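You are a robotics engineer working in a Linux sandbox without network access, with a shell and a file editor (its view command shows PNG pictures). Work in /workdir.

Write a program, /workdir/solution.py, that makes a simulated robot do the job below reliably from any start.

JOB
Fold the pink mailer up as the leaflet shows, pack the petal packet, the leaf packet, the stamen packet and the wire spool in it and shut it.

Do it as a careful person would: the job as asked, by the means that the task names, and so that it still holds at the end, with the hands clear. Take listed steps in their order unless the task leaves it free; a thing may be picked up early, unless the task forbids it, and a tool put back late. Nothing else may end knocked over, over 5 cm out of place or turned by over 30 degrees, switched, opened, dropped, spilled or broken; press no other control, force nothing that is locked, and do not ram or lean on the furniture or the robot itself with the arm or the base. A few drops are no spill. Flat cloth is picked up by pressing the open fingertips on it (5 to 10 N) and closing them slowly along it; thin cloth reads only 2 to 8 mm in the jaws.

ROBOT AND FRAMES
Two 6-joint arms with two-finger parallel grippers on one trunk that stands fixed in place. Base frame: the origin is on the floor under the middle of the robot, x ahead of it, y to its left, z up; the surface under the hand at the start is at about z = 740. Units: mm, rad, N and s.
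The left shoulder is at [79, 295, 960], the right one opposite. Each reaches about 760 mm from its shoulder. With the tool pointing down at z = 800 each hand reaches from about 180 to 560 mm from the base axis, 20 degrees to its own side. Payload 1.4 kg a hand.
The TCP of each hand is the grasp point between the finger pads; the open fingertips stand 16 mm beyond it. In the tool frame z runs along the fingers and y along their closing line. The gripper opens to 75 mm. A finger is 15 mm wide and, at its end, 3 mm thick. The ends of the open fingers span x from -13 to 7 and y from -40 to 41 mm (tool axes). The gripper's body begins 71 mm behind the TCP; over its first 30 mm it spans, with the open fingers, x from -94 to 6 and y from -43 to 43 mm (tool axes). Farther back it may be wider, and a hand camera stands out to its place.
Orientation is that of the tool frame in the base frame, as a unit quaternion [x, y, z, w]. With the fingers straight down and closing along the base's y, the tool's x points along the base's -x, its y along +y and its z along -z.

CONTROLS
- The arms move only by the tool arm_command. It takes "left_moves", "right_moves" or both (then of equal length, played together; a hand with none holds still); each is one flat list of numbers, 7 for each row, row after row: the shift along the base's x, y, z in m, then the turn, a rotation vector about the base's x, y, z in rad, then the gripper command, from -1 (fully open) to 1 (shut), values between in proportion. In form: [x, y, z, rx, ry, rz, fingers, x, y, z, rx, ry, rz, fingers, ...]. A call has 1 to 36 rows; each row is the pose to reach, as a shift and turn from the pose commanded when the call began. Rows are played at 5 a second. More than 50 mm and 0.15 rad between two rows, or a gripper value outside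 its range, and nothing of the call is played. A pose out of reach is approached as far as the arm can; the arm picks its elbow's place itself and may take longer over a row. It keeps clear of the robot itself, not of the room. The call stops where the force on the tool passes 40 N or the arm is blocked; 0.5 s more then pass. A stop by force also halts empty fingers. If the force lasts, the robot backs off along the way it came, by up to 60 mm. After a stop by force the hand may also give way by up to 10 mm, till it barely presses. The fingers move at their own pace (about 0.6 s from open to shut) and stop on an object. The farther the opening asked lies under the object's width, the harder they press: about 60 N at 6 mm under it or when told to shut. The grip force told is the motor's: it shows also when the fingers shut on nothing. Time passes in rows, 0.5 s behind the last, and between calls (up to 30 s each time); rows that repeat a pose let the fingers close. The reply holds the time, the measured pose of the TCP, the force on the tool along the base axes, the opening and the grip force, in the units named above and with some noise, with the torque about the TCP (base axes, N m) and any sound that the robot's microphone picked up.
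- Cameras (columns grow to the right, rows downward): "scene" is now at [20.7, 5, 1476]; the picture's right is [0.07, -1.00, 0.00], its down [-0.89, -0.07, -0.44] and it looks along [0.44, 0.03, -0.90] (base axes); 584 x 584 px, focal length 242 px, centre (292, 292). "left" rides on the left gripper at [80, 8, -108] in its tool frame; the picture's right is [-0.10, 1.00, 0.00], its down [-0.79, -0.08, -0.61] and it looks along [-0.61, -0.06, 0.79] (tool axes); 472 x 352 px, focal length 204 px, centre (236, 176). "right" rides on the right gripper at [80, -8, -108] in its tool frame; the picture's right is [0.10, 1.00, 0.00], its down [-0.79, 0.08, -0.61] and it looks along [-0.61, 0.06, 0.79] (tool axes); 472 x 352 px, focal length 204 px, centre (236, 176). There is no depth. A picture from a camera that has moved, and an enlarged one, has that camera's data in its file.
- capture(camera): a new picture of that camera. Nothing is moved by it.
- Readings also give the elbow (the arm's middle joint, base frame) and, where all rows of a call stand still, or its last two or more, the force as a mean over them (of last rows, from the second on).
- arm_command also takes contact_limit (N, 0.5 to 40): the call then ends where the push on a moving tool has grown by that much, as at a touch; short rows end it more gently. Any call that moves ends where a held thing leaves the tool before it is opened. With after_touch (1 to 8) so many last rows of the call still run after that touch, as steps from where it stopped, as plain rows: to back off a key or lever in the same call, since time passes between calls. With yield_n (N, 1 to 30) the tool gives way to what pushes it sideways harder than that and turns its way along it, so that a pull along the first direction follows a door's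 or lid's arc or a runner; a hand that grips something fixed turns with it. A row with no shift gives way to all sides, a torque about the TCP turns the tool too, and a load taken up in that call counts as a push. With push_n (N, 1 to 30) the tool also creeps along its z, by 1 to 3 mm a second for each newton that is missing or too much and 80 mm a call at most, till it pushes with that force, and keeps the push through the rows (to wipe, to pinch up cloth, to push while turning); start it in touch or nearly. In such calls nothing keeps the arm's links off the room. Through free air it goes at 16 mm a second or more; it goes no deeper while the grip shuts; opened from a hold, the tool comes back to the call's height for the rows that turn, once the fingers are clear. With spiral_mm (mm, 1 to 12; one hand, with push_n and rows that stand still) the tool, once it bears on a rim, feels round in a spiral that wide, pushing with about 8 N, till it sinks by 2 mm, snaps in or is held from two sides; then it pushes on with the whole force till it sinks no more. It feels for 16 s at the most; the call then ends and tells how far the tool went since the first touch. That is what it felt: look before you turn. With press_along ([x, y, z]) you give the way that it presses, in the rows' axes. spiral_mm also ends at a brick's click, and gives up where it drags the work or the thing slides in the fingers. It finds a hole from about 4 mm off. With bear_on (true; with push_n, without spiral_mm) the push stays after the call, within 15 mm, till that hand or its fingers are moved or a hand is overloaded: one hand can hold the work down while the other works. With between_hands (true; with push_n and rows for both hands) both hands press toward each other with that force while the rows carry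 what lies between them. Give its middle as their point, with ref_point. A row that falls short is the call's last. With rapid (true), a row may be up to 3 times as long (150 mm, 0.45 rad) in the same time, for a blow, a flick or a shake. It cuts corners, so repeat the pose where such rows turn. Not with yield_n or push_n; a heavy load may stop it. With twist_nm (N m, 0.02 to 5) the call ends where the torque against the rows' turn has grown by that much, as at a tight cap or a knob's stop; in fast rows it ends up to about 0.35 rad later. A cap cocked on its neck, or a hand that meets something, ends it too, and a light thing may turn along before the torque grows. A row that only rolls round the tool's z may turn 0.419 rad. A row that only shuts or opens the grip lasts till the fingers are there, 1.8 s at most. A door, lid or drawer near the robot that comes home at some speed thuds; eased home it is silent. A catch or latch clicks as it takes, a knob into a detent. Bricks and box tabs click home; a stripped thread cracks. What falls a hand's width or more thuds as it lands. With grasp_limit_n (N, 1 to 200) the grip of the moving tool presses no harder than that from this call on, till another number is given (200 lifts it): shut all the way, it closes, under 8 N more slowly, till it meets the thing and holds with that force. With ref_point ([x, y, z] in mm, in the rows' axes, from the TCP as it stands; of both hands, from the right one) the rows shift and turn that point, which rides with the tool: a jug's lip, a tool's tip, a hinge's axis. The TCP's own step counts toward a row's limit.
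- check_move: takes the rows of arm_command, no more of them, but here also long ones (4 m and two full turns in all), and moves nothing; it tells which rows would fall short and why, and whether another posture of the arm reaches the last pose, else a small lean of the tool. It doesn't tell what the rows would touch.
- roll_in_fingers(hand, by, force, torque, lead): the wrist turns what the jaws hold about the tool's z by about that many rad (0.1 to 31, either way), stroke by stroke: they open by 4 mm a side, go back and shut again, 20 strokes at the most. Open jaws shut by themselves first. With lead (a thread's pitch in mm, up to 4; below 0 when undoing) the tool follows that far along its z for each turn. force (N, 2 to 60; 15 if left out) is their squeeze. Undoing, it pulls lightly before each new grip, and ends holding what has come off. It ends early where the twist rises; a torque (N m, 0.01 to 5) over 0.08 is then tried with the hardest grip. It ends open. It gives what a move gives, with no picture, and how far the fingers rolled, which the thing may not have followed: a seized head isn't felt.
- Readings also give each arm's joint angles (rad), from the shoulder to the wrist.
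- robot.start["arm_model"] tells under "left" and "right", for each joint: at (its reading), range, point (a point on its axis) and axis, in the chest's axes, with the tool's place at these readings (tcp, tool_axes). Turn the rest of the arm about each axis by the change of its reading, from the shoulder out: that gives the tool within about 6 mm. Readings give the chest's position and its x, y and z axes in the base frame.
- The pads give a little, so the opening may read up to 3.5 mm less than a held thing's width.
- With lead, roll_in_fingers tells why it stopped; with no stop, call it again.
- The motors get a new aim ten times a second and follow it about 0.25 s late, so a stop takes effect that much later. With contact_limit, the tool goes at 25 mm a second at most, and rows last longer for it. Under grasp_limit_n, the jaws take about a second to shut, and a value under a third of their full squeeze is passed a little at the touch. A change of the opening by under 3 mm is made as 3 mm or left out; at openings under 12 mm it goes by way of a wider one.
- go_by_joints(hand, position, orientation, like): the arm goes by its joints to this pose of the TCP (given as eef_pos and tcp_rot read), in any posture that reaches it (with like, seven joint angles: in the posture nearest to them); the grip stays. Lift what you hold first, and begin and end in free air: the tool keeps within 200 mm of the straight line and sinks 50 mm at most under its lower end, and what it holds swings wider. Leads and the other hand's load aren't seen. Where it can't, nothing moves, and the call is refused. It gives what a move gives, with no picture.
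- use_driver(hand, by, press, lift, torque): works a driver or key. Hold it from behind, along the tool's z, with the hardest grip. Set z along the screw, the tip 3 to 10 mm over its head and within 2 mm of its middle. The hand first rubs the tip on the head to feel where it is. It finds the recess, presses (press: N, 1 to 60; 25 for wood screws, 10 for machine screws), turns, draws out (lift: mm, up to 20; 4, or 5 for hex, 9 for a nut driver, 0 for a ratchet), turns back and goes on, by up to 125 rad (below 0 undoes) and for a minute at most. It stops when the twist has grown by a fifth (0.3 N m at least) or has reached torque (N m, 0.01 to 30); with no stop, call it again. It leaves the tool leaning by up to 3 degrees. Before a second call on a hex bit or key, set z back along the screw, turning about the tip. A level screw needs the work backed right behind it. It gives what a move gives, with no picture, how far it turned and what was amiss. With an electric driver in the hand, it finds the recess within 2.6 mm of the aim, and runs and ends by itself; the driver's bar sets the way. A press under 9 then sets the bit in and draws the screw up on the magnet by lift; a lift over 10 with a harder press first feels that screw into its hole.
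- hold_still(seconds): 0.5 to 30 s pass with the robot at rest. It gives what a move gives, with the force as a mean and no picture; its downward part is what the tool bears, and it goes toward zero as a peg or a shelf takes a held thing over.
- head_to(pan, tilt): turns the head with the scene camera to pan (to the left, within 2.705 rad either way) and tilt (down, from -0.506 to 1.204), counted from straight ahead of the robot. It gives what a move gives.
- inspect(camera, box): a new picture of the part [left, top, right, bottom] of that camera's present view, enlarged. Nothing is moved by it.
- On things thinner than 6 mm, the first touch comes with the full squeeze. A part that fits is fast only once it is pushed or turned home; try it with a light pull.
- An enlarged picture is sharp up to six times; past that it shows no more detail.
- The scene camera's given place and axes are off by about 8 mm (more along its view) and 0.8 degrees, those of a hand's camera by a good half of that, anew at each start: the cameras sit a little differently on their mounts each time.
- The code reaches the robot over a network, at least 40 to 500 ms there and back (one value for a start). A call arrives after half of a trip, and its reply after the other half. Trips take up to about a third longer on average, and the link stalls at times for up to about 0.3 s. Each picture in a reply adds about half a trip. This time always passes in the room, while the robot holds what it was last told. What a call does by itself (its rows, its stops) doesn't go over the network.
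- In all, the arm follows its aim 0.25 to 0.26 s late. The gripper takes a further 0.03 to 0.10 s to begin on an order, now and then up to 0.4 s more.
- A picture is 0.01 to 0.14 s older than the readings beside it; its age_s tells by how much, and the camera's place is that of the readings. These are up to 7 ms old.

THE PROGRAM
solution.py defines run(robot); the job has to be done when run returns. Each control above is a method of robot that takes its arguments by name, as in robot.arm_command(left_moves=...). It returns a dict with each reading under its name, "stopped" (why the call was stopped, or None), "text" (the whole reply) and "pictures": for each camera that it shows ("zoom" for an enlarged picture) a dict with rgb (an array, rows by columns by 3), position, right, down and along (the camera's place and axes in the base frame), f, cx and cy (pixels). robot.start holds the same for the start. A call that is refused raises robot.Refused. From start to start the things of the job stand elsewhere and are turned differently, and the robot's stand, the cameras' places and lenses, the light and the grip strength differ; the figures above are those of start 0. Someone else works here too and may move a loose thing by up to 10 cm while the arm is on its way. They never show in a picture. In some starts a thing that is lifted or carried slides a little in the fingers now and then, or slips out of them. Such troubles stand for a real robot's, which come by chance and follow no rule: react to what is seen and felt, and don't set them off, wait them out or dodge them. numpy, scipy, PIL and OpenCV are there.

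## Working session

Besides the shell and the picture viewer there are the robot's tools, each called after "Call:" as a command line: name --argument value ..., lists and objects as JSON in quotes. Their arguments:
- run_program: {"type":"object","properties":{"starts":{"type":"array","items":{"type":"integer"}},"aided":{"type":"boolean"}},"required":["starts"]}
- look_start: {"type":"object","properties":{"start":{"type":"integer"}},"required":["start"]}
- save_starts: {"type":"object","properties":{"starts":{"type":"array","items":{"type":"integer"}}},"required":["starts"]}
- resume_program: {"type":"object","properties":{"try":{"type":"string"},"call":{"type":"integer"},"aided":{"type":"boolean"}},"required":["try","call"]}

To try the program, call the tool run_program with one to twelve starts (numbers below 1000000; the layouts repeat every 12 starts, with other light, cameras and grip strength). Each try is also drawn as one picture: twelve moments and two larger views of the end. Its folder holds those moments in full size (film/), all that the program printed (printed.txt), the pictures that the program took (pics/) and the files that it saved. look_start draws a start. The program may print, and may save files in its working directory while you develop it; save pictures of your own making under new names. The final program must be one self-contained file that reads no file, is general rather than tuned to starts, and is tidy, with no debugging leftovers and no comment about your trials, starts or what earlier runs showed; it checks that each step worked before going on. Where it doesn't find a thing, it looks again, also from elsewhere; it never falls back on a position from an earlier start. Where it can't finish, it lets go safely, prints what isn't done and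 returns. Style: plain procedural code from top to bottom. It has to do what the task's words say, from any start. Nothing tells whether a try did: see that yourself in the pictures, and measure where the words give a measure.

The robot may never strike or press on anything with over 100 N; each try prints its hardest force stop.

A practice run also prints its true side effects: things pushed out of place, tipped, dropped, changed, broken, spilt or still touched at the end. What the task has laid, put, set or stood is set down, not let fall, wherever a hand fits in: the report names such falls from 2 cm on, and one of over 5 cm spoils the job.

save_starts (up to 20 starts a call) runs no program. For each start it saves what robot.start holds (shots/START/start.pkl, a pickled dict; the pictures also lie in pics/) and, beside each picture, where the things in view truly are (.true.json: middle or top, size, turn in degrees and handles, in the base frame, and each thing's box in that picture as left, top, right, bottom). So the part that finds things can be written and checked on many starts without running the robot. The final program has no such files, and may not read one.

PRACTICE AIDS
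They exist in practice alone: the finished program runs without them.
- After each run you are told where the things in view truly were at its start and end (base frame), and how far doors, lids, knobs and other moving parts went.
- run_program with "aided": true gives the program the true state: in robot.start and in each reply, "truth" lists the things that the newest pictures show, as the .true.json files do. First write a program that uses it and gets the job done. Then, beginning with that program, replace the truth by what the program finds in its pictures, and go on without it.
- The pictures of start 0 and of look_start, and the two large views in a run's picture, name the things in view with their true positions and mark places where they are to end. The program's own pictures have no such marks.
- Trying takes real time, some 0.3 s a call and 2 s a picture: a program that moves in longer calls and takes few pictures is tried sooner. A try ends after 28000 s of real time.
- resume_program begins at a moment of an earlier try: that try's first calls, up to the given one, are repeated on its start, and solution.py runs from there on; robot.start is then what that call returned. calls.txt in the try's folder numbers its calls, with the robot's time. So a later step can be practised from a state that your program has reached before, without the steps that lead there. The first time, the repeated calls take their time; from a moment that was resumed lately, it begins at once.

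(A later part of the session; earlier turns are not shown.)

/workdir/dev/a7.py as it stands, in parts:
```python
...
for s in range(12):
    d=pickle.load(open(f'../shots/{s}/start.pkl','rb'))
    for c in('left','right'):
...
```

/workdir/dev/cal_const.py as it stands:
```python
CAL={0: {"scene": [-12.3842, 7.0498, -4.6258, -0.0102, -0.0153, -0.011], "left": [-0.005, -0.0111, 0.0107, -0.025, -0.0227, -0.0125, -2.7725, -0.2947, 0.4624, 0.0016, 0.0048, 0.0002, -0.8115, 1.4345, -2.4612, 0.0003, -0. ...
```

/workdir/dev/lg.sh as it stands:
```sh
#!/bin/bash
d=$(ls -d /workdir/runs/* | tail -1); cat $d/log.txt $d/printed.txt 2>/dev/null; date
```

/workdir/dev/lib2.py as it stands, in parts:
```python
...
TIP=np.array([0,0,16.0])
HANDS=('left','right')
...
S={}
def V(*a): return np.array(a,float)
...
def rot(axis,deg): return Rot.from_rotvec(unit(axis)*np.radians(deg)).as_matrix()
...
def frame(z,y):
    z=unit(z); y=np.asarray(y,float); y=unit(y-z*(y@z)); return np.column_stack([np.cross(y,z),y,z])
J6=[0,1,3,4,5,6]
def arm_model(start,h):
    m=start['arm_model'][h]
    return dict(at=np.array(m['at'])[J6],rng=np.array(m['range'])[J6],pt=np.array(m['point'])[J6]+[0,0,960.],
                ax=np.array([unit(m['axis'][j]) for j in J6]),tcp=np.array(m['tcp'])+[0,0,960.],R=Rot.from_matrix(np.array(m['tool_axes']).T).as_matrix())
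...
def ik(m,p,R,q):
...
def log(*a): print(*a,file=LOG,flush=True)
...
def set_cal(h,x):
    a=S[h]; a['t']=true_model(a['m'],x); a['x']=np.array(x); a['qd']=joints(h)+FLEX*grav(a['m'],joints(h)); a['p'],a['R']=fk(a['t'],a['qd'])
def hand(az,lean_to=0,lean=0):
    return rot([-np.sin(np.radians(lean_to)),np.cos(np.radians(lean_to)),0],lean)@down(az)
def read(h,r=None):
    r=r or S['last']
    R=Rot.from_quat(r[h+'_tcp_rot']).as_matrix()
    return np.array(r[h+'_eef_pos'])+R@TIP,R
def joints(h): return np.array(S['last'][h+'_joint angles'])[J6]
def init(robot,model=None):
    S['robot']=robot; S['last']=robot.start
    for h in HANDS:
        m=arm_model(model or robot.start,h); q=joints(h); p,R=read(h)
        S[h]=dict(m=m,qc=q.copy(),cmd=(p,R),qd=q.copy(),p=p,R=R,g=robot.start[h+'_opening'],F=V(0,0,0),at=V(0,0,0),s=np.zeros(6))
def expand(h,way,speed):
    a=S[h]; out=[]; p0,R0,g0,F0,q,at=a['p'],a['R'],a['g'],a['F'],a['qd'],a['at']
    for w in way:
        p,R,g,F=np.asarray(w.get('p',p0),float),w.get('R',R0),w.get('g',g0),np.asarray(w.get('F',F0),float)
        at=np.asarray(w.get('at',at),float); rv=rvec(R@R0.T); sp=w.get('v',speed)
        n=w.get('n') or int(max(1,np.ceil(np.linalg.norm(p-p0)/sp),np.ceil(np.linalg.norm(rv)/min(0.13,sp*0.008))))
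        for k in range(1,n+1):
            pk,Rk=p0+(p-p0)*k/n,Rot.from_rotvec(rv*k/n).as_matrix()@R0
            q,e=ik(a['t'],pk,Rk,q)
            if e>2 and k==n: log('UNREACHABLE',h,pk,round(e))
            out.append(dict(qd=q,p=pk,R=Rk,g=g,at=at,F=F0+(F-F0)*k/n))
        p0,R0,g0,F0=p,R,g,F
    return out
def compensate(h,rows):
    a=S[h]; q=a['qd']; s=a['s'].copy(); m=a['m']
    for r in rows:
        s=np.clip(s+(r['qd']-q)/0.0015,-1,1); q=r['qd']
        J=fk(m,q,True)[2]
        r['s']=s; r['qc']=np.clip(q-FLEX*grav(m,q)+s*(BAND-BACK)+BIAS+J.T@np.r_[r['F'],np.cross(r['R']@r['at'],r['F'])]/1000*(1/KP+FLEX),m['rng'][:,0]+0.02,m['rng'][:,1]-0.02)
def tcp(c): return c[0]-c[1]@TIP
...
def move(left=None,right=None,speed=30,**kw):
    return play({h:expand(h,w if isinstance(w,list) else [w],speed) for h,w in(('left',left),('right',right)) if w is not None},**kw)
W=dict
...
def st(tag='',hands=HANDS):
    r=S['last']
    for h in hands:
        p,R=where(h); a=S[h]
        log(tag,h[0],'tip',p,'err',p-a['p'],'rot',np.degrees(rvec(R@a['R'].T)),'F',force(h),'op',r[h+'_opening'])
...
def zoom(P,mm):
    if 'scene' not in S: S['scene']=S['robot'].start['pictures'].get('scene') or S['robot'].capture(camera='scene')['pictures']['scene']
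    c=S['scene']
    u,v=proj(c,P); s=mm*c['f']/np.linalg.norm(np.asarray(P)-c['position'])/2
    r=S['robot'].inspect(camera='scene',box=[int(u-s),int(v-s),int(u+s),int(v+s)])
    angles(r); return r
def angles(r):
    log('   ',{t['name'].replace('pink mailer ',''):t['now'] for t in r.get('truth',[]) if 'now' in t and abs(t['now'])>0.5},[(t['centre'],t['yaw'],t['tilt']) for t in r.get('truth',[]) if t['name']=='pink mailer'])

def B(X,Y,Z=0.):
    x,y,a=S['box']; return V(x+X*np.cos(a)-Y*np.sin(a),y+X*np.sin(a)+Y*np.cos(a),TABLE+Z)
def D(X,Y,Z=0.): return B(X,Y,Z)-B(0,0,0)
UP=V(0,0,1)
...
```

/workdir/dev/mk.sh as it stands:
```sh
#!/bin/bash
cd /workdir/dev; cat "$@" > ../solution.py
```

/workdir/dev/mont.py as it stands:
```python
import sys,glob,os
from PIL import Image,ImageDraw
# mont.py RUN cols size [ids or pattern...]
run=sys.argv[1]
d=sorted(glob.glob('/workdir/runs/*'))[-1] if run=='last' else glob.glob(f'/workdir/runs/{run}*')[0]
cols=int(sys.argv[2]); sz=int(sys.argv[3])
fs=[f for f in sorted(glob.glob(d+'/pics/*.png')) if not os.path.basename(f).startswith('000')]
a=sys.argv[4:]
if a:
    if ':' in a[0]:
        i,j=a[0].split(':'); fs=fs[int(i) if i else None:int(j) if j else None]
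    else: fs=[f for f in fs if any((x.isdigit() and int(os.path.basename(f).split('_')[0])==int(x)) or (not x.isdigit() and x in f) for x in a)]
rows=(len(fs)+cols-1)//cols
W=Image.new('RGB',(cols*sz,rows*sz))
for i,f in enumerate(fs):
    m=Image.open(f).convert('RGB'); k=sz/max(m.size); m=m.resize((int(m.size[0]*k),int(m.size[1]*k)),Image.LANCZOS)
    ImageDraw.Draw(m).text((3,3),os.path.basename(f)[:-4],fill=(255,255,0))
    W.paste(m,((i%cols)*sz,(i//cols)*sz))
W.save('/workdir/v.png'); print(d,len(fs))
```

Call:
run_program --starts '[0]' --aided true

```text
start 0: the program ran to its end; ended at 40 s after 24 calls; force stops 0; side effects: none; picture: runs/009_start0/film.png
truly, at the start (base frame, mm): pink mailer middle [365.0, 81.0, 741.0], turned -89.0 degrees; petal packet middle [385.0, 404.0, 749.0], turned -99.0 degrees; pink mailer inside top [369.0, 81.0, 743.0], turned -89.0 degrees; leaf packet middle [489.0, 312.0, 748.0], turned 140.0 degrees; stamen packet middle [276.0, -341.0, 748.0], turned 123.0 degrees; wire spool middle [445.0, -329.0, 748.0], turned -89.0 degrees; pink mailer left outer wall middle [362.0, 211.0, 741.0], turned to -0.0 degrees (shut 90.0, open 0.0); pink mailer left wall top middle [361.0, 246.0, 741.0], turned to 0.0 degrees (shut 90.0, open 0.0); pink mailer left front ear middle [276.0, 199.0, 741.0], turned to -0.0 degrees (shut 90.0, open 0.0); pink mailer left inner wall middle [361.0, 280.0, 741.0], turned to 0.0 degrees (shut 90.0, open 0.0); pink mailer left back ear middle [449.0, 203.0, 741.0], turned to 0.0 degrees (shut 90.0, open 0.0); pink mailer right front ear middle [282.0, -41.0, 741.0], turned to -0.0 degrees (shut 90.0, open 0.0); pink mailer front wall middle [278.0, 79.0, 741.0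], turned to 0.0 degrees (shut 90.0, open 0.0); pink mailer right wall top middle [369.0, -84.0, 741.0], turned to 0.0 degrees (shut 90.0, open 0.0); pink mailer right outer wall middle [368.0, -49.0, 741.0], turned to -0.0 degrees (shut 90.0, open 0.0); pink mailer right inner wall middle [370.0, -118.0, 741.0], turned to 0.0 degrees (shut 90.0, open 0.0)
truly, at the end (base frame, mm): pink mailer middle [365.0, 75.0, 742.0], turned -87.0 degrees; petal packet middle [385.0, 404.0, 749.0], turned -99.0 degrees; pink mailer inside top [369.0, 75.0, 743.0], turned -87.0 degrees; leaf packet middle [489.0, 312.0, 748.0], turned 140.0 degrees; stamen packet middle [276.0, -341.0, 748.0], turned 123.0 degrees; wire spool middle [445.0, -329.0, 748.0], turned -89.0 degrees; pink mailer front wall middle [278.0, 71.0, 742.0], turned to 0.0 degrees (shut 90.0, open 0.0); pink mailer right front ear middle [284.0, -49.0, 743.0], turned to 2.3 degrees (shut 90.0, open 0.0); pink mailer right outer wall middle [371.0, -55.0, 742.0], turned to 0.0 degrees (shut 90.0, open 0.0); pink mailer right wall top middle [373.0, -90.0, 742.0], turned to 0.0 degrees (shut 90.0, open 0.0); pink mailer right inner wall middle [374.0, -124.0, 742.0], turned to 0.0 degrees (shut 90.0, open 0.0); pink mailer left front ear middle [273.0, 191.0, 742.0], turned to 0.0 degrees (shut 90.0, open 0.0); pink mailer back wall middle [453.0, 79.0, 742.0], turned to -0.0 degrees (shut 90.0, open 0.0); pink mailer right back ear middle [457.0, -41.0, 742.0], turned to 0.0 degrees (shut 90.0, open 0.0); pink mailer left inner wall middle [357.0, 274.0, 742.0], turned to -0.3 degrees (shut 90.0, open 0.0); pink mailer left outer wall middle [360.0, 205.0, 742.0], turned to -0.0 degrees (shut 90.0, open 0.0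)
truly, parts that move: pink mailer left outer wall turns from 90 (shut) to 0 (open) degrees: -0 at the start, -0.1 to -0 on the way, -0 at the end; pink mailer left wall top turns from 90 (shut) to 0 (open) degrees: 0 at the start, 0 to 8.4 on the way, 0.6 at the end; pink mailer left front ear turns from 90 (shut) to 0 (open) degrees: -0 at the start, -0 to -0 on the way, 0 at the end; pink mailer left inner wall turns from 90 (shut) to 0 (open) degrees: 0 at the start, -0.6 to 7.9 on the way, -0.3 at the end; pink mailer left back ear turns from 90 (shut) to 0 (open) degrees: 0 at the start, 0 to 0 on the way, 0 at the end; pink mailer right front ear turns from 90 (shut) to 0 (open) degrees: -0 at the start, -0 to 2.3 on the way, 2.3 at the end; pink mailer front wall turns from 90 (shut) to 0 (open) degrees: 0 at the start, 0 to 0 on the way, 0 at the end; pink mailer right wall top turns from 90 (shut) to 0 (open) degrees: 0 at the start, 0 to 0 on the way, 0 at the end
```

```bash
cd /workdir; dev/lg.sh; python3 dev/mont.py last 5 300
```

```text
down l tip [358.4 275.7 740.3] err [-2.5  0.7 -1.2] rot [ 0.3  0.3 -0.2] F [ 0.3  0.6 -7.9] op 74.8
shut l tip [358.3 275.9 739.9] err [-2.7  3.4 -1.7] rot [ 0.3  0.6 -0.4] F [ 0.3  0.2 -8.7] op 70.1
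    {'left wall top': 0.6} [([365.0, 82.0, 741.0], -89.0, 0)]
15 l tip [358.8 273.9 748.7] err [-2.2  2.1 -1.1] rot [ 0.3  0.6 -0.2] F [ 0.7  0.7 -6.9] op 69.7
    {'left inner wall': 7.9, 'left wall top': 8.4} [([365.0, 82.0, 741.0], -89.0, 0)]
30 l tip [360.5 267.1 752.5] err [-0.6 -1.9 -5. ] rot [0.  0.3 0.3] F [ 0.4  1.1 -7.3] op 48.7
    {'left wall top': 0.6, 'left inner wall': -0.6} [([366.0, 83.0, 742.0], -89.0, 0)]
45 l tip [364.3 257.6 747.7] err [  3.2  -6.6 -16.5] rot [-2.1 -1.3  1.3] F [ 0.3 -0.2 -3. ] op 13.9
    {} [([366.0, 85.0, 742.0], -89.0, 0)]
60 l tip [369.5 245.1 743. ] err [  8.2 -12.9 -26.5] rot [-4.4 -3.6  1.5] F [-0.5  0.4 -2.3] op 0.0
    {} [([367.0, 82.0, 742.0], -89.0, 0)]
    {'left wall top': 0.6} [([366.0, 80.0, 742.0], -89.0, 0)]
down r tip [279.6 -33.8 738.8] err [-2.8 -0.7 -2.7] rot [-0.5  0.1  0.1] F [ 0.6 -0.9 -6.5] op 75.0
shut r tip [279.  -33.3 738.7] err [-3.4 -2.8 -2.9] rot [-1.   0.7  0.1] F [ 0.5 -0.4 -8.4] op 68.7
    {'left wall top': 0.6} [([366.0, 80.0, 742.0], -89.0, 0)]
20 r tip [280.6 -29.4 746.8] err [-1.7 -0.7 -3.5] rot [-0.5  0.  -0.2] F [ 0.5 -1.  -7.3] op 54.5
    {'right front ear': 2.3, 'left wall top': 0.6} [([366.0, 79.0, 742.0], -89.0, 0)]
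40 r tip [282.  -20.2 746. ] err [ -0.2   4.4 -12.3] rot [ 0.8 -0.5 -0.6] F [ 0.6 -0.7 -4.9] op 17.1
    {'right front ear': 2.3, 'left wall top': 0.6} [([366.0, 74.0, 742.0], -87.0, 0)]
UNREACHABLE right [281.6   3.3 811.4] 9
    {'right front ear': 2.3} [([365.0, 75.0, 742.0], -87.0, 0)]
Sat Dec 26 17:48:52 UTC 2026
/workdir/runs/009_start0 10
```

View /workdir/v.png

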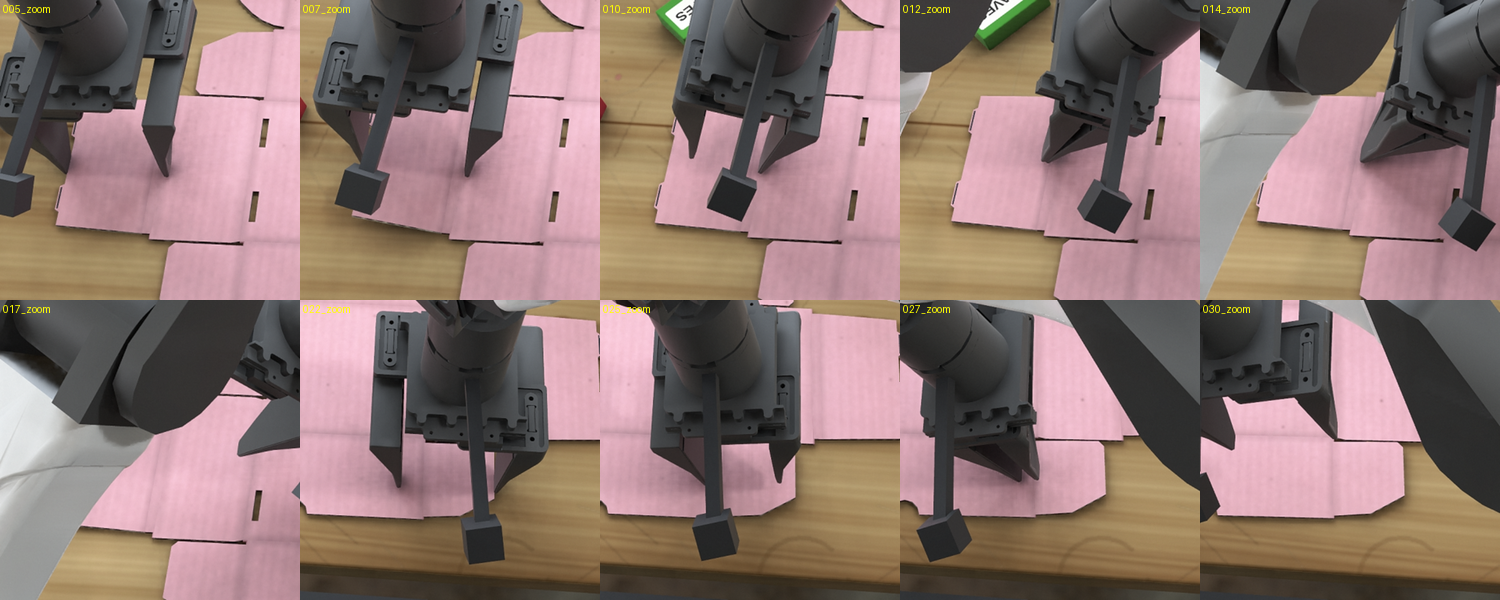

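```bash
cd /workdir/dev; cat >> lib2.py <<'E'
def tbox(r):
    for t in r.get('truth',[]):
        if t['name']=='pink mailer': S['box']=[t['centre'][0],t['centre'][1],np.radians(t['yaw'])]
E
cat > e5.py <<'E'
def roll_up(h,hinge,out,L,az,amax,Z,press=8,sq=4,step=5):
    log('TRY',h,press,sq,step)
    R0=hand(az); sg=np.sign(R0[:,1]@out); R0=frame(-UP,out*sg); ax=np.cross(out,UP)
    A=hinge+out*(L+5-75)+UP*3
    def pose(a,g=75): 
        R=rot(ax,a)@R0; return W(p=A+R[:,1]*sg*g/2,R=R)
    w=pose(-2.3)
    move(**{h:[W(p=w['p']+UP*30,R=w['R'],g=75),W(p=w['p']+UP*5,v=12),W(p=w['p'],n=2),W(F=-UP*press,at=[0,-sg*15,0],n=3)]},grasp_limit_n=sq)
    move(**{h:[W(pose(-2.3,70),g=0,n=6)]}); st('shut',[h]); log('grip',S['last'][h+'_finger_force'])
    g=S['last'][h+'_opening']; d=g-L; a0=0
    for a in amax:
        way=[]
        for t in np.arange(a0+step,a+1,step):
            e=V(L*np.cos(np.radians(t))+d,L*np.sin(np.radians(t)))
            way.append(W(pose(np.degrees(np.arctan2(e[1],e[0]))-2.3,np.linalg.norm(e)),at=[0,-sg*36,0],n=1))
        r=move(**{h:way}); a0=a; log(a,'op',r[h+'_opening']); angles(r)
        if r[h+'_opening']<g-12: break
    move(**{h:[W(g=75,F=[0,0,0],n=4),W(p=S[h]['p']+S[h]['R']@[0,0,-30]),W(p=S[h]['p']+UP*40,R=R0)]}); tbox(Z())
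def run(robot):
    init(robot); S['box']=[365,81,np.radians(-88.8)]
    for h in HANDS: set_cal(h,CAL[0][h])
    move(right=W(p=V(300,-350,900)))
    for press,sq,step in ((14,8,7),(22,15,7),(22,15,7)):
        roll_up('left',B(-164.6,0),D(-1,0),63,0,(14,28,42),lambda:zoom(B(-170,0,20),220),press,sq,step)
    move(left=W(p=V(300,350,900),R=hand(0)))
    for press,sq,step in ((14,8,7),(14,8,7)):
        roll_up('right',B(94.8,82),D(1,0),51,0,(14,28,42),lambda:zoom(B(110,70,20),220),press,sq,step)
    for press,sq,step in ((22,15,7),):
        roll_up('right',B(94.8,-82),D(1,0),51,0,(14,28,42),lambda:zoom(B(110,-70,20),220),press,sq,step)
E
./mk.sh lib2.py cal_const.py e5.py
```

```text
(no output)
```

Call:
run_program --starts '[0]' --aided true

```text
start 0: the program ran to its end; ended at 88 s after 42 calls; force stops 0; side effects: none; picture: runs/010_start0/film.png
truly, at the start (base frame, mm): pink mailer middle [365.0, 81.0, 741.0], turned -89.0 degrees; petal packet middle [385.0, 404.0, 749.0], turned -99.0 degrees; pink mailer inside top [369.0, 81.0, 743.0], turned -89.0 degrees; leaf packet middle [489.0, 312.0, 748.0], turned 140.0 degrees; stamen packet middle [276.0, -341.0, 748.0], turned 123.0 degrees; wire spool middle [445.0, -329.0, 748.0], turned -89.0 degrees; pink mailer left outer wall middle [362.0, 211.0, 741.0], turned to -0.0 degrees (shut 90.0, open 0.0); pink mailer left wall top middle [361.0, 246.0, 741.0], turned to 0.0 degrees (shut 90.0, open 0.0); pink mailer left front ear middle [276.0, 199.0, 741.0], turned to -0.0 degrees (shut 90.0, open 0.0); pink mailer left inner wall middle [361.0, 280.0, 741.0], turned to 0.0 degrees (shut 90.0, open 0.0); pink mailer left back ear middle [449.0, 203.0, 741.0], turned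 to 0.0 degrees (shut 90.0, open 0.0); pink mailer right front ear middle [282.0, -41.0, 741.0], turned to -0.0 degrees (shut 90.0, open 0.0); pink mailer front wall middle [278.0, 79.0, 741.0], turned to 0.0 degrees (shut 90.0, open 0.0); pink mailer right wall top middle [369.0, -84.0, 741.0], turned to 0.0 degrees (shut 90.0, open 0.0); pink mailer right outer wall middle [368.0, -49.0, 741.0], turned to -0.0 degrees (shut 90.0, open 0.0); pink mailer right inner wall middle [370.0, -118.0, 741.0], turned to 0.0 degrees (shut 90.0, open 0.0)
truly, at the end (base frame, mm): pink mailer middle [349.0, 119.0, 742.0], turned -92.0 degrees; petal packet middle [385.0, 404.0, 749.0], turned -99.0 degrees; pink mailer inside top [353.0, 118.0, 743.0], turned -92.0 degrees; leaf packet middle [489.0, 312.0, 748.0], turned 140.0 degrees; stamen packet middle [276.0, -341.0, 748.0], turned 123.0 degrees; wire spool middle [445.0, -329.0, 748.0], turned -89.0 degrees; pink mailer back wall middle [437.0, 115.0, 742.0], turned to -0.0 degrees (shut 90.0, open 0.0); pink mailer right back ear middle [431.0, -5.0, 744.0], turned to 6.0 degrees (shut 90.0, open 0.0); pink mailer left inner wall middle [357.0, 312.0, 759.0], turned to 34.1 degrees (shut 90.0, open 0.0); pink mailer lid middle [524.0, 112.0, 742.0], turned to 0.0 degrees (shut 90.0, open 0.0); pink mailer right outer wall middle [344.0, -11.0, 742.0], turned to 0.0 degrees (shut 90.0, open 0.0); pink mailer left back ear middle [441.0, 235.0, 742.0], turned to 0.0 degrees (shut 90.0, open 0.0); pink mailer front wall middle [262.0, 122.0, 742.0], turned to 0.1 degrees (shut 90.0, open 0.0); pink mailer left wall top middle [356.0, 283.0, 742.0], turned to 0.8 degrees (shut 90.0, open 0.0); pink mailer right lid wing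 middle [520.0, 1.0, 742.0], turned to 0.6 degrees (shut 90.0, open 0.0); pink mailer right wall top middle [343.0, -46.0, 742.0], turned to -0.0 degrees (shut 90.0, open 0.0)
truly, parts that move: pink mailer left outer wall turns from 90 (shut) to 0 (open) degrees: -0 at the start, -0.2 to -0 on the way, -0 at the end; pink mailer left wall top turns from 90 (shut) to 0 (open) degrees: 0 at the start, 0 to 12.9 on the way, 0.8 at the end; pink mailer left front ear turns from 90 (shut) to 0 (open) degrees: -0 at the start, -0 to 0.1 on the way, 0.1 at the end; pink mailer left inner wall turns from 90 (shut) to 0 (open) degrees: 0 at the start, 0 to 69.6 on the way, 34.1 at the end; pink mailer left back ear turns from 90 (shut) to 0 (open) degrees: 0 at the start, 0 to 0 on the way, 0 at the end; pink mailer right front ear turns from 90 (shut) to 0 (open) degrees: -0 at the start, -0 to 0.1 on the way, 0.1 at the end; pink mailer front wall turns from 90 (shut) to 0 (open) degrees: 0 at the start, 0 to 0.1 on the way, 0.1 at the end; pink mailer right wall top turns from 90 (shut) to 0 (open) degrees: 0 at the start, -0.1 to 0 on the way, -0 at the end
```

```bash
cd /workdir; dev/lg.sh
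```

```text
TRY left 14 8 7
shut l tip [358.5 276.5 739.5] err [-2.5  3.  -2.1] rot [ 0.5  0.5 -0.3] F [  0.3   0.5 -14.8] op 70.8
grip 7.8
14 op 70.3
    {'left inner wall': 7.2, 'left wall top': 7.3} [([365.0, 83.0, 741.0], -89.0, 0)]
28 op 62.4
    {'left inner wall': 18.6, 'left wall top': 9.3} [([366.0, 81.0, 742.0], -89.0, 0)]
42 op 61.7
    {'left inner wall': 32.1, 'left wall top': 8.7} [([366.0, 81.0, 742.0], -89.0, 0)]
    {'left inner wall': 10.0, 'left wall top': 0.8} [([366.0, 79.0, 742.0], -88.0, 0)]
TRY left 22 15 7
shut l tip [357.6 274.6 738.7] err [-1.7  3.2 -2.9] rot [ 0.5  0.3 -0.3] F [  0.3   1.1 -23.5] op 69.7
grip 13.7
14 op 68.2
    {'left inner wall': 22.0, 'left wall top': 4.3} [([366.0, 82.0, 741.0], -88.0, 0)]
28 op 65.9
    {'left inner wall': 32.7, 'left wall top': 8.3} [([366.0, 82.0, 742.0], -88.0, 0)]
42 op 59.6
    {'left inner wall': 52.4, 'left wall top': 1.2} [([366.0, 80.0, 742.0], -88.0, 0)]
    {'left inner wall': 22.3, 'left wall top': 1.0} [([367.0, 79.0, 741.0], -88.0, 0)]
TRY left 22 15 7
shut l tip [357.9 275.7 738.8] err [-2.4  4.3 -2.8] rot [ 0.5  0.4 -0. ] F [  0.3   1.  -23.5] op 65.7
grip 9.4
14 op 57.5
    {'left inner wall': 43.6, 'left wall top': 6.4} [([367.0, 83.0, 741.0], -88.0, 0)]
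28 op 38.2
    {'left inner wall': 69.6, 'left wall top': 12.9} [([367.0, 83.0, 741.0], -88.0, 0)]
    {'left inner wall': 35.0, 'left wall top': 1.3} [([367.0, 82.0, 742.0], -88.0, 0)]
TRY right 14 8 7
shut r tip [451.2 -26.6 737.5] err [-1.6 -0.7 -4.1] rot [-0.6 -0.1  0.1] F [  0.3  -0.8 -14.2] op 72.9
grip 7.6
14 op 69.7
    {'right back ear': 12.4, 'left inner wall': 34.9} [([367.0, 83.0, 742.0], -88.0, 0)]
UNREACHABLE right [452.8 -26.  750.7] 28
UNREACHABLE right [452.8 -24.8 753.6] 38
28 op 51.4
    {'right back ear': 3.5, 'left inner wall': 34.7} [([368.0, 82.0, 742.0], -88.0, 0)]
UNREACHABLE right [452.8 -24.8 753.6] 38
UNREACHABLE right [452.5 -15.8 782.2] 51
    {'right back ear': 3.5, 'left inner wall': 34.7} [([368.0, 82.0, 741.0], -88.0, 0)]
TRY right 14 8 7
shut r tip [453.  -27.1 738.1] err [-0.8 -1.2 -3.5] rot [-0.6  0.1  0.3] F [  0.3  -0.5 -15.7] op 72.7
grip 7.3
UNREACHABLE right [453.8 -26.7 747.7] 3
14 op 64.5
    {'right back ear': 14.7, 'left inner wall': 34.5} [([368.0, 83.0, 742.0], -88.0, 0)]
UNREACHABLE right [453.8 -25.9 750.7] 12
UNREACHABLE right [453.8 -24.7 753.6] 21
28 op 61.6
    {'right back ear': 22.5, 'left inner wall': 34.5} [([368.0, 83.0, 742.0], -88.0, 0)]
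UNREACHABLE right [453.7 -23.2 756.3] 32
UNREACHABLE right [453.7 -21.3 758.9] 44
42 op 57.8
    {'right back ear': 29.7, 'left inner wall': 34.5} [([368.0, 84.0, 742.0], -88.0, 0)]
UNREACHABLE right [453.7 -21.3 758.9] 44
UNREACHABLE right [453.2  -7.5 785.5] 55
UNREACHABLE right [453.7 -21.3 798.9] 33
    {'right back ear': 9.9, 'left inner wall': 34.4} [([369.0, 85.0, 741.0], -88.0, 0)]
TRY right 22 15 7
UNREACHABLE right [291.  -31.1 771.5] 234
UNREACHABLE right [291.  -31.1 746.5] 211
UNREACHABLE right [291.  -31.1 741.5] 207
UNREACHABLE right [291.  -31.1 741.5] 207
NOTE 74.0 ['stops so far: 1', 'stopped in row 6 (right hand): the arm was blocked (hand on something outside); the commanded pose is now the measured one']
UNREACHABLE right [290.9 -28.6 741.6] 207
NOTE 80.6 ['stops so far: 1']
shut r tip [459.3 -20.2 741.7] err [168.4   8.4   0.1] rot [-2.   1.4  0. ] F [-11.   11.8 -60.5] op 0.0
grip 41.1
UNREACHABLE right [289.7   6.4 746.1] 283
UNREACHABLE right [289.7   6.9 749.2] 316
NOTE 82.9 ['stops so far: 1']
14 op 0.0
    {'right back ear': 6.0, 'left inner wall': 34.1, 'right lid wing': 0.6} [([349.0, 119.0, 742.0], -92.0, 0)]
UNREACHABLE right [289.6   7.7 752.2] 335
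UNREACHABLE right [289.6   8.9 755.1] 352
NOTE 84.2 ['right hand out of reach, approached as far as the arm can: row 2 (row 2: joint 4 at its end (1 is at the shoulder); short by 4.0 mm and 0.017 rad)', 'stops so far: 1']
28 op 0.0
    {'right back ear': 6.0, 'left inner wall': 34.1, 'right lid wing': 0.6, 'left wall top': 0.8} [([349.0, 119.0, 742.0], -92.0, 0)]
UNREACHABLE right [289.6  10.4 757.8] 367
UNREACHABLE right [289.5  12.2 760.3] 383
NOTE 85.5 ['stops so far: 1']
42 op 0.0
    {'right back ear': 6.0, 'left inner wall': 34.1, 'right lid wing': 0.6, 'left wall top': 0.8} [([349.0, 119.0, 742.0], -92.0, 0)]
UNREACHABLE right [289.5  12.2 760.3] 385
UNREACHABLE right [288.5  40.6 750.7] 376
UNREACHABLE right [289.5  12.2 800.3] 262
NOTE 87.2 ['right hand out of reach, approached as far as the arm can: row 1 (row 1: joint 4 at its end (1 is at the shoulder); short by 26.0 mm and 0.035 rad)', 'stops so far: 1']
    {'right back ear': 6.0, 'left inner wall': 34.1, 'left wall top': 0.8, 'right lid wing': 0.6} [([349.0, 119.0, 742.0], -92.0, 0)]
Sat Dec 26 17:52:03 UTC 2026
```

```bash
cd /workdir/dev
grep -n inspect ../runs/010_start0/calls.txt | head -4
python3 - <<'E'
s=open('lib2.py').read()
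s=s.replace("rng=np.array(m['range'])[J6],","rng=np.clip(np.array(m['range'])[J6]+[.06,-.06],[[-9],[-9],[.3],[-9],[-9],[-9]],9),")
s=s.replace("m['rng'][:,0]+0.02,m['rng'][:,1]-0.02","m['rng'][:,0]-0.05,m['rng'][:,1]+0.05")
s=s.replace("if e>2 and k==n: log('UNREACHABLE',h,pk,round(e))","if e>3: log('UNREACHABLE',h,pk,round(e),q*10); assert e<25")
s+='''
def sync(h):
    a=S[h]; p,R=read(h)
    r=S['last']=S['robot'].go_by_joints(hand=h,position=[float(v) for v in p-R@TIP],orientation=Rot.from_matrix(R).as_quat().tolist(),like=S['last'][h+'_joint angles'])
    a['cmd']=(p,R); a['qc']=ik(a['m'],p,R,joints(h))[0]; a['s']=np.zeros(6); a['F']=V(0,0,0); set_cal(h,a['x'])
def setup(robot,s=0):
    init(robot,AM[s])
    for h in HANDS: set_cal(h,CAL[s][h])
    if robot.start['time_s']>0:
        for h in HANDS: sync(h)
'''
open('lib2.py','w').write(s)
import pickle
open('cal_const.py','a').write('AM='+repr({s:{'arm_model':pickle.load(open(f'../shots/{s}/start.pkl','rb'))['arm_model']} for s in (0,5)})+'\n')
E
cat > e6.py <<'E'
def run(robot):
    setup(robot); Z=lambda:zoom(B(-100,0,20),300); S['box']=[367,82,np.radians(-88)]; tbox(Z())
    RR=hand(20,-90,35); RL=hand(0,90,60)
    move(left=W(p=B(-260,0,50),R=RL,g=0),right=W(p=B(45,0,60),R=RR,g=0))
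    move(left=[W(p=B(-240,0,8)),W(p=B(-240,0,3),n=2)],right=[W(p=B(45,0,12)),W(p=B(45,0,2),n=2),W(F=[0,0,-20],n=3)],speed=15); st('down')
    for x,z in((-200,4),(-175,8),(-150,15),(-138,28)):
        r=move(left=[W(p=B(x,0,z),v=8),W(n=1)]); st(x,['left']); angles(r)
    Z()
    H=B(-98.3,0,1.5); out=D(-1,0)
    def tip(a,T):
        a=np.radians(a); e=out*np.cos(a)+UP*np.sin(a); t=-out*np.sin(a)+UP*np.cos(a)
        return W(p=H+50*e-4*t,F=T*t)
    for amax,hold in((90,0),(90,20),(120,0),(120,0),(145,0),(165,0)):
        r=move(left=[tip(a,3*(a-35)/(amax-35)) for a in np.linspace(40,amax,8)]+[W(n=1)],speed=10); st(amax,['left']); angles(r)
        if hold: angles(robot.hold_still(seconds=hold))
        if amax>130: Z()
        r=move(left=[tip(a,0) for a in np.linspace(amax,40,6)],speed=20); angles(r)
    angles(robot.hold_still(seconds=20)); Z()
E
./mk.sh lib2.py cal_const.py e6.py
```

```text
8:8 16.4 s inspect
15:15 30.4 s inspect
21:21 41.4 s inspect
28:28 57.8 s inspect
```

```bash
cd /workdir; ls; ls dev; ls runs
```

```text
dev
pics
runs
shots
show_true.py
solution.py
start0
v.png
a2.py
a3.py
a4.py
a5.py
a6.py
a7.py
a8.py
a9.py
cal.pkl
cal_const.py
e1.py
e2.py
e3.py
e4.py
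e5.py
e6.py
kin.py
lg.sh
lib0.py
lib1.py
lib2.py
mk.sh
mont.py
plot.py
vis0.py
002_start0
003_start0
004_start0
004_start1
005_start0
005_start5
006_start0
007_start0
008_start0
009_start0
010_start0
```

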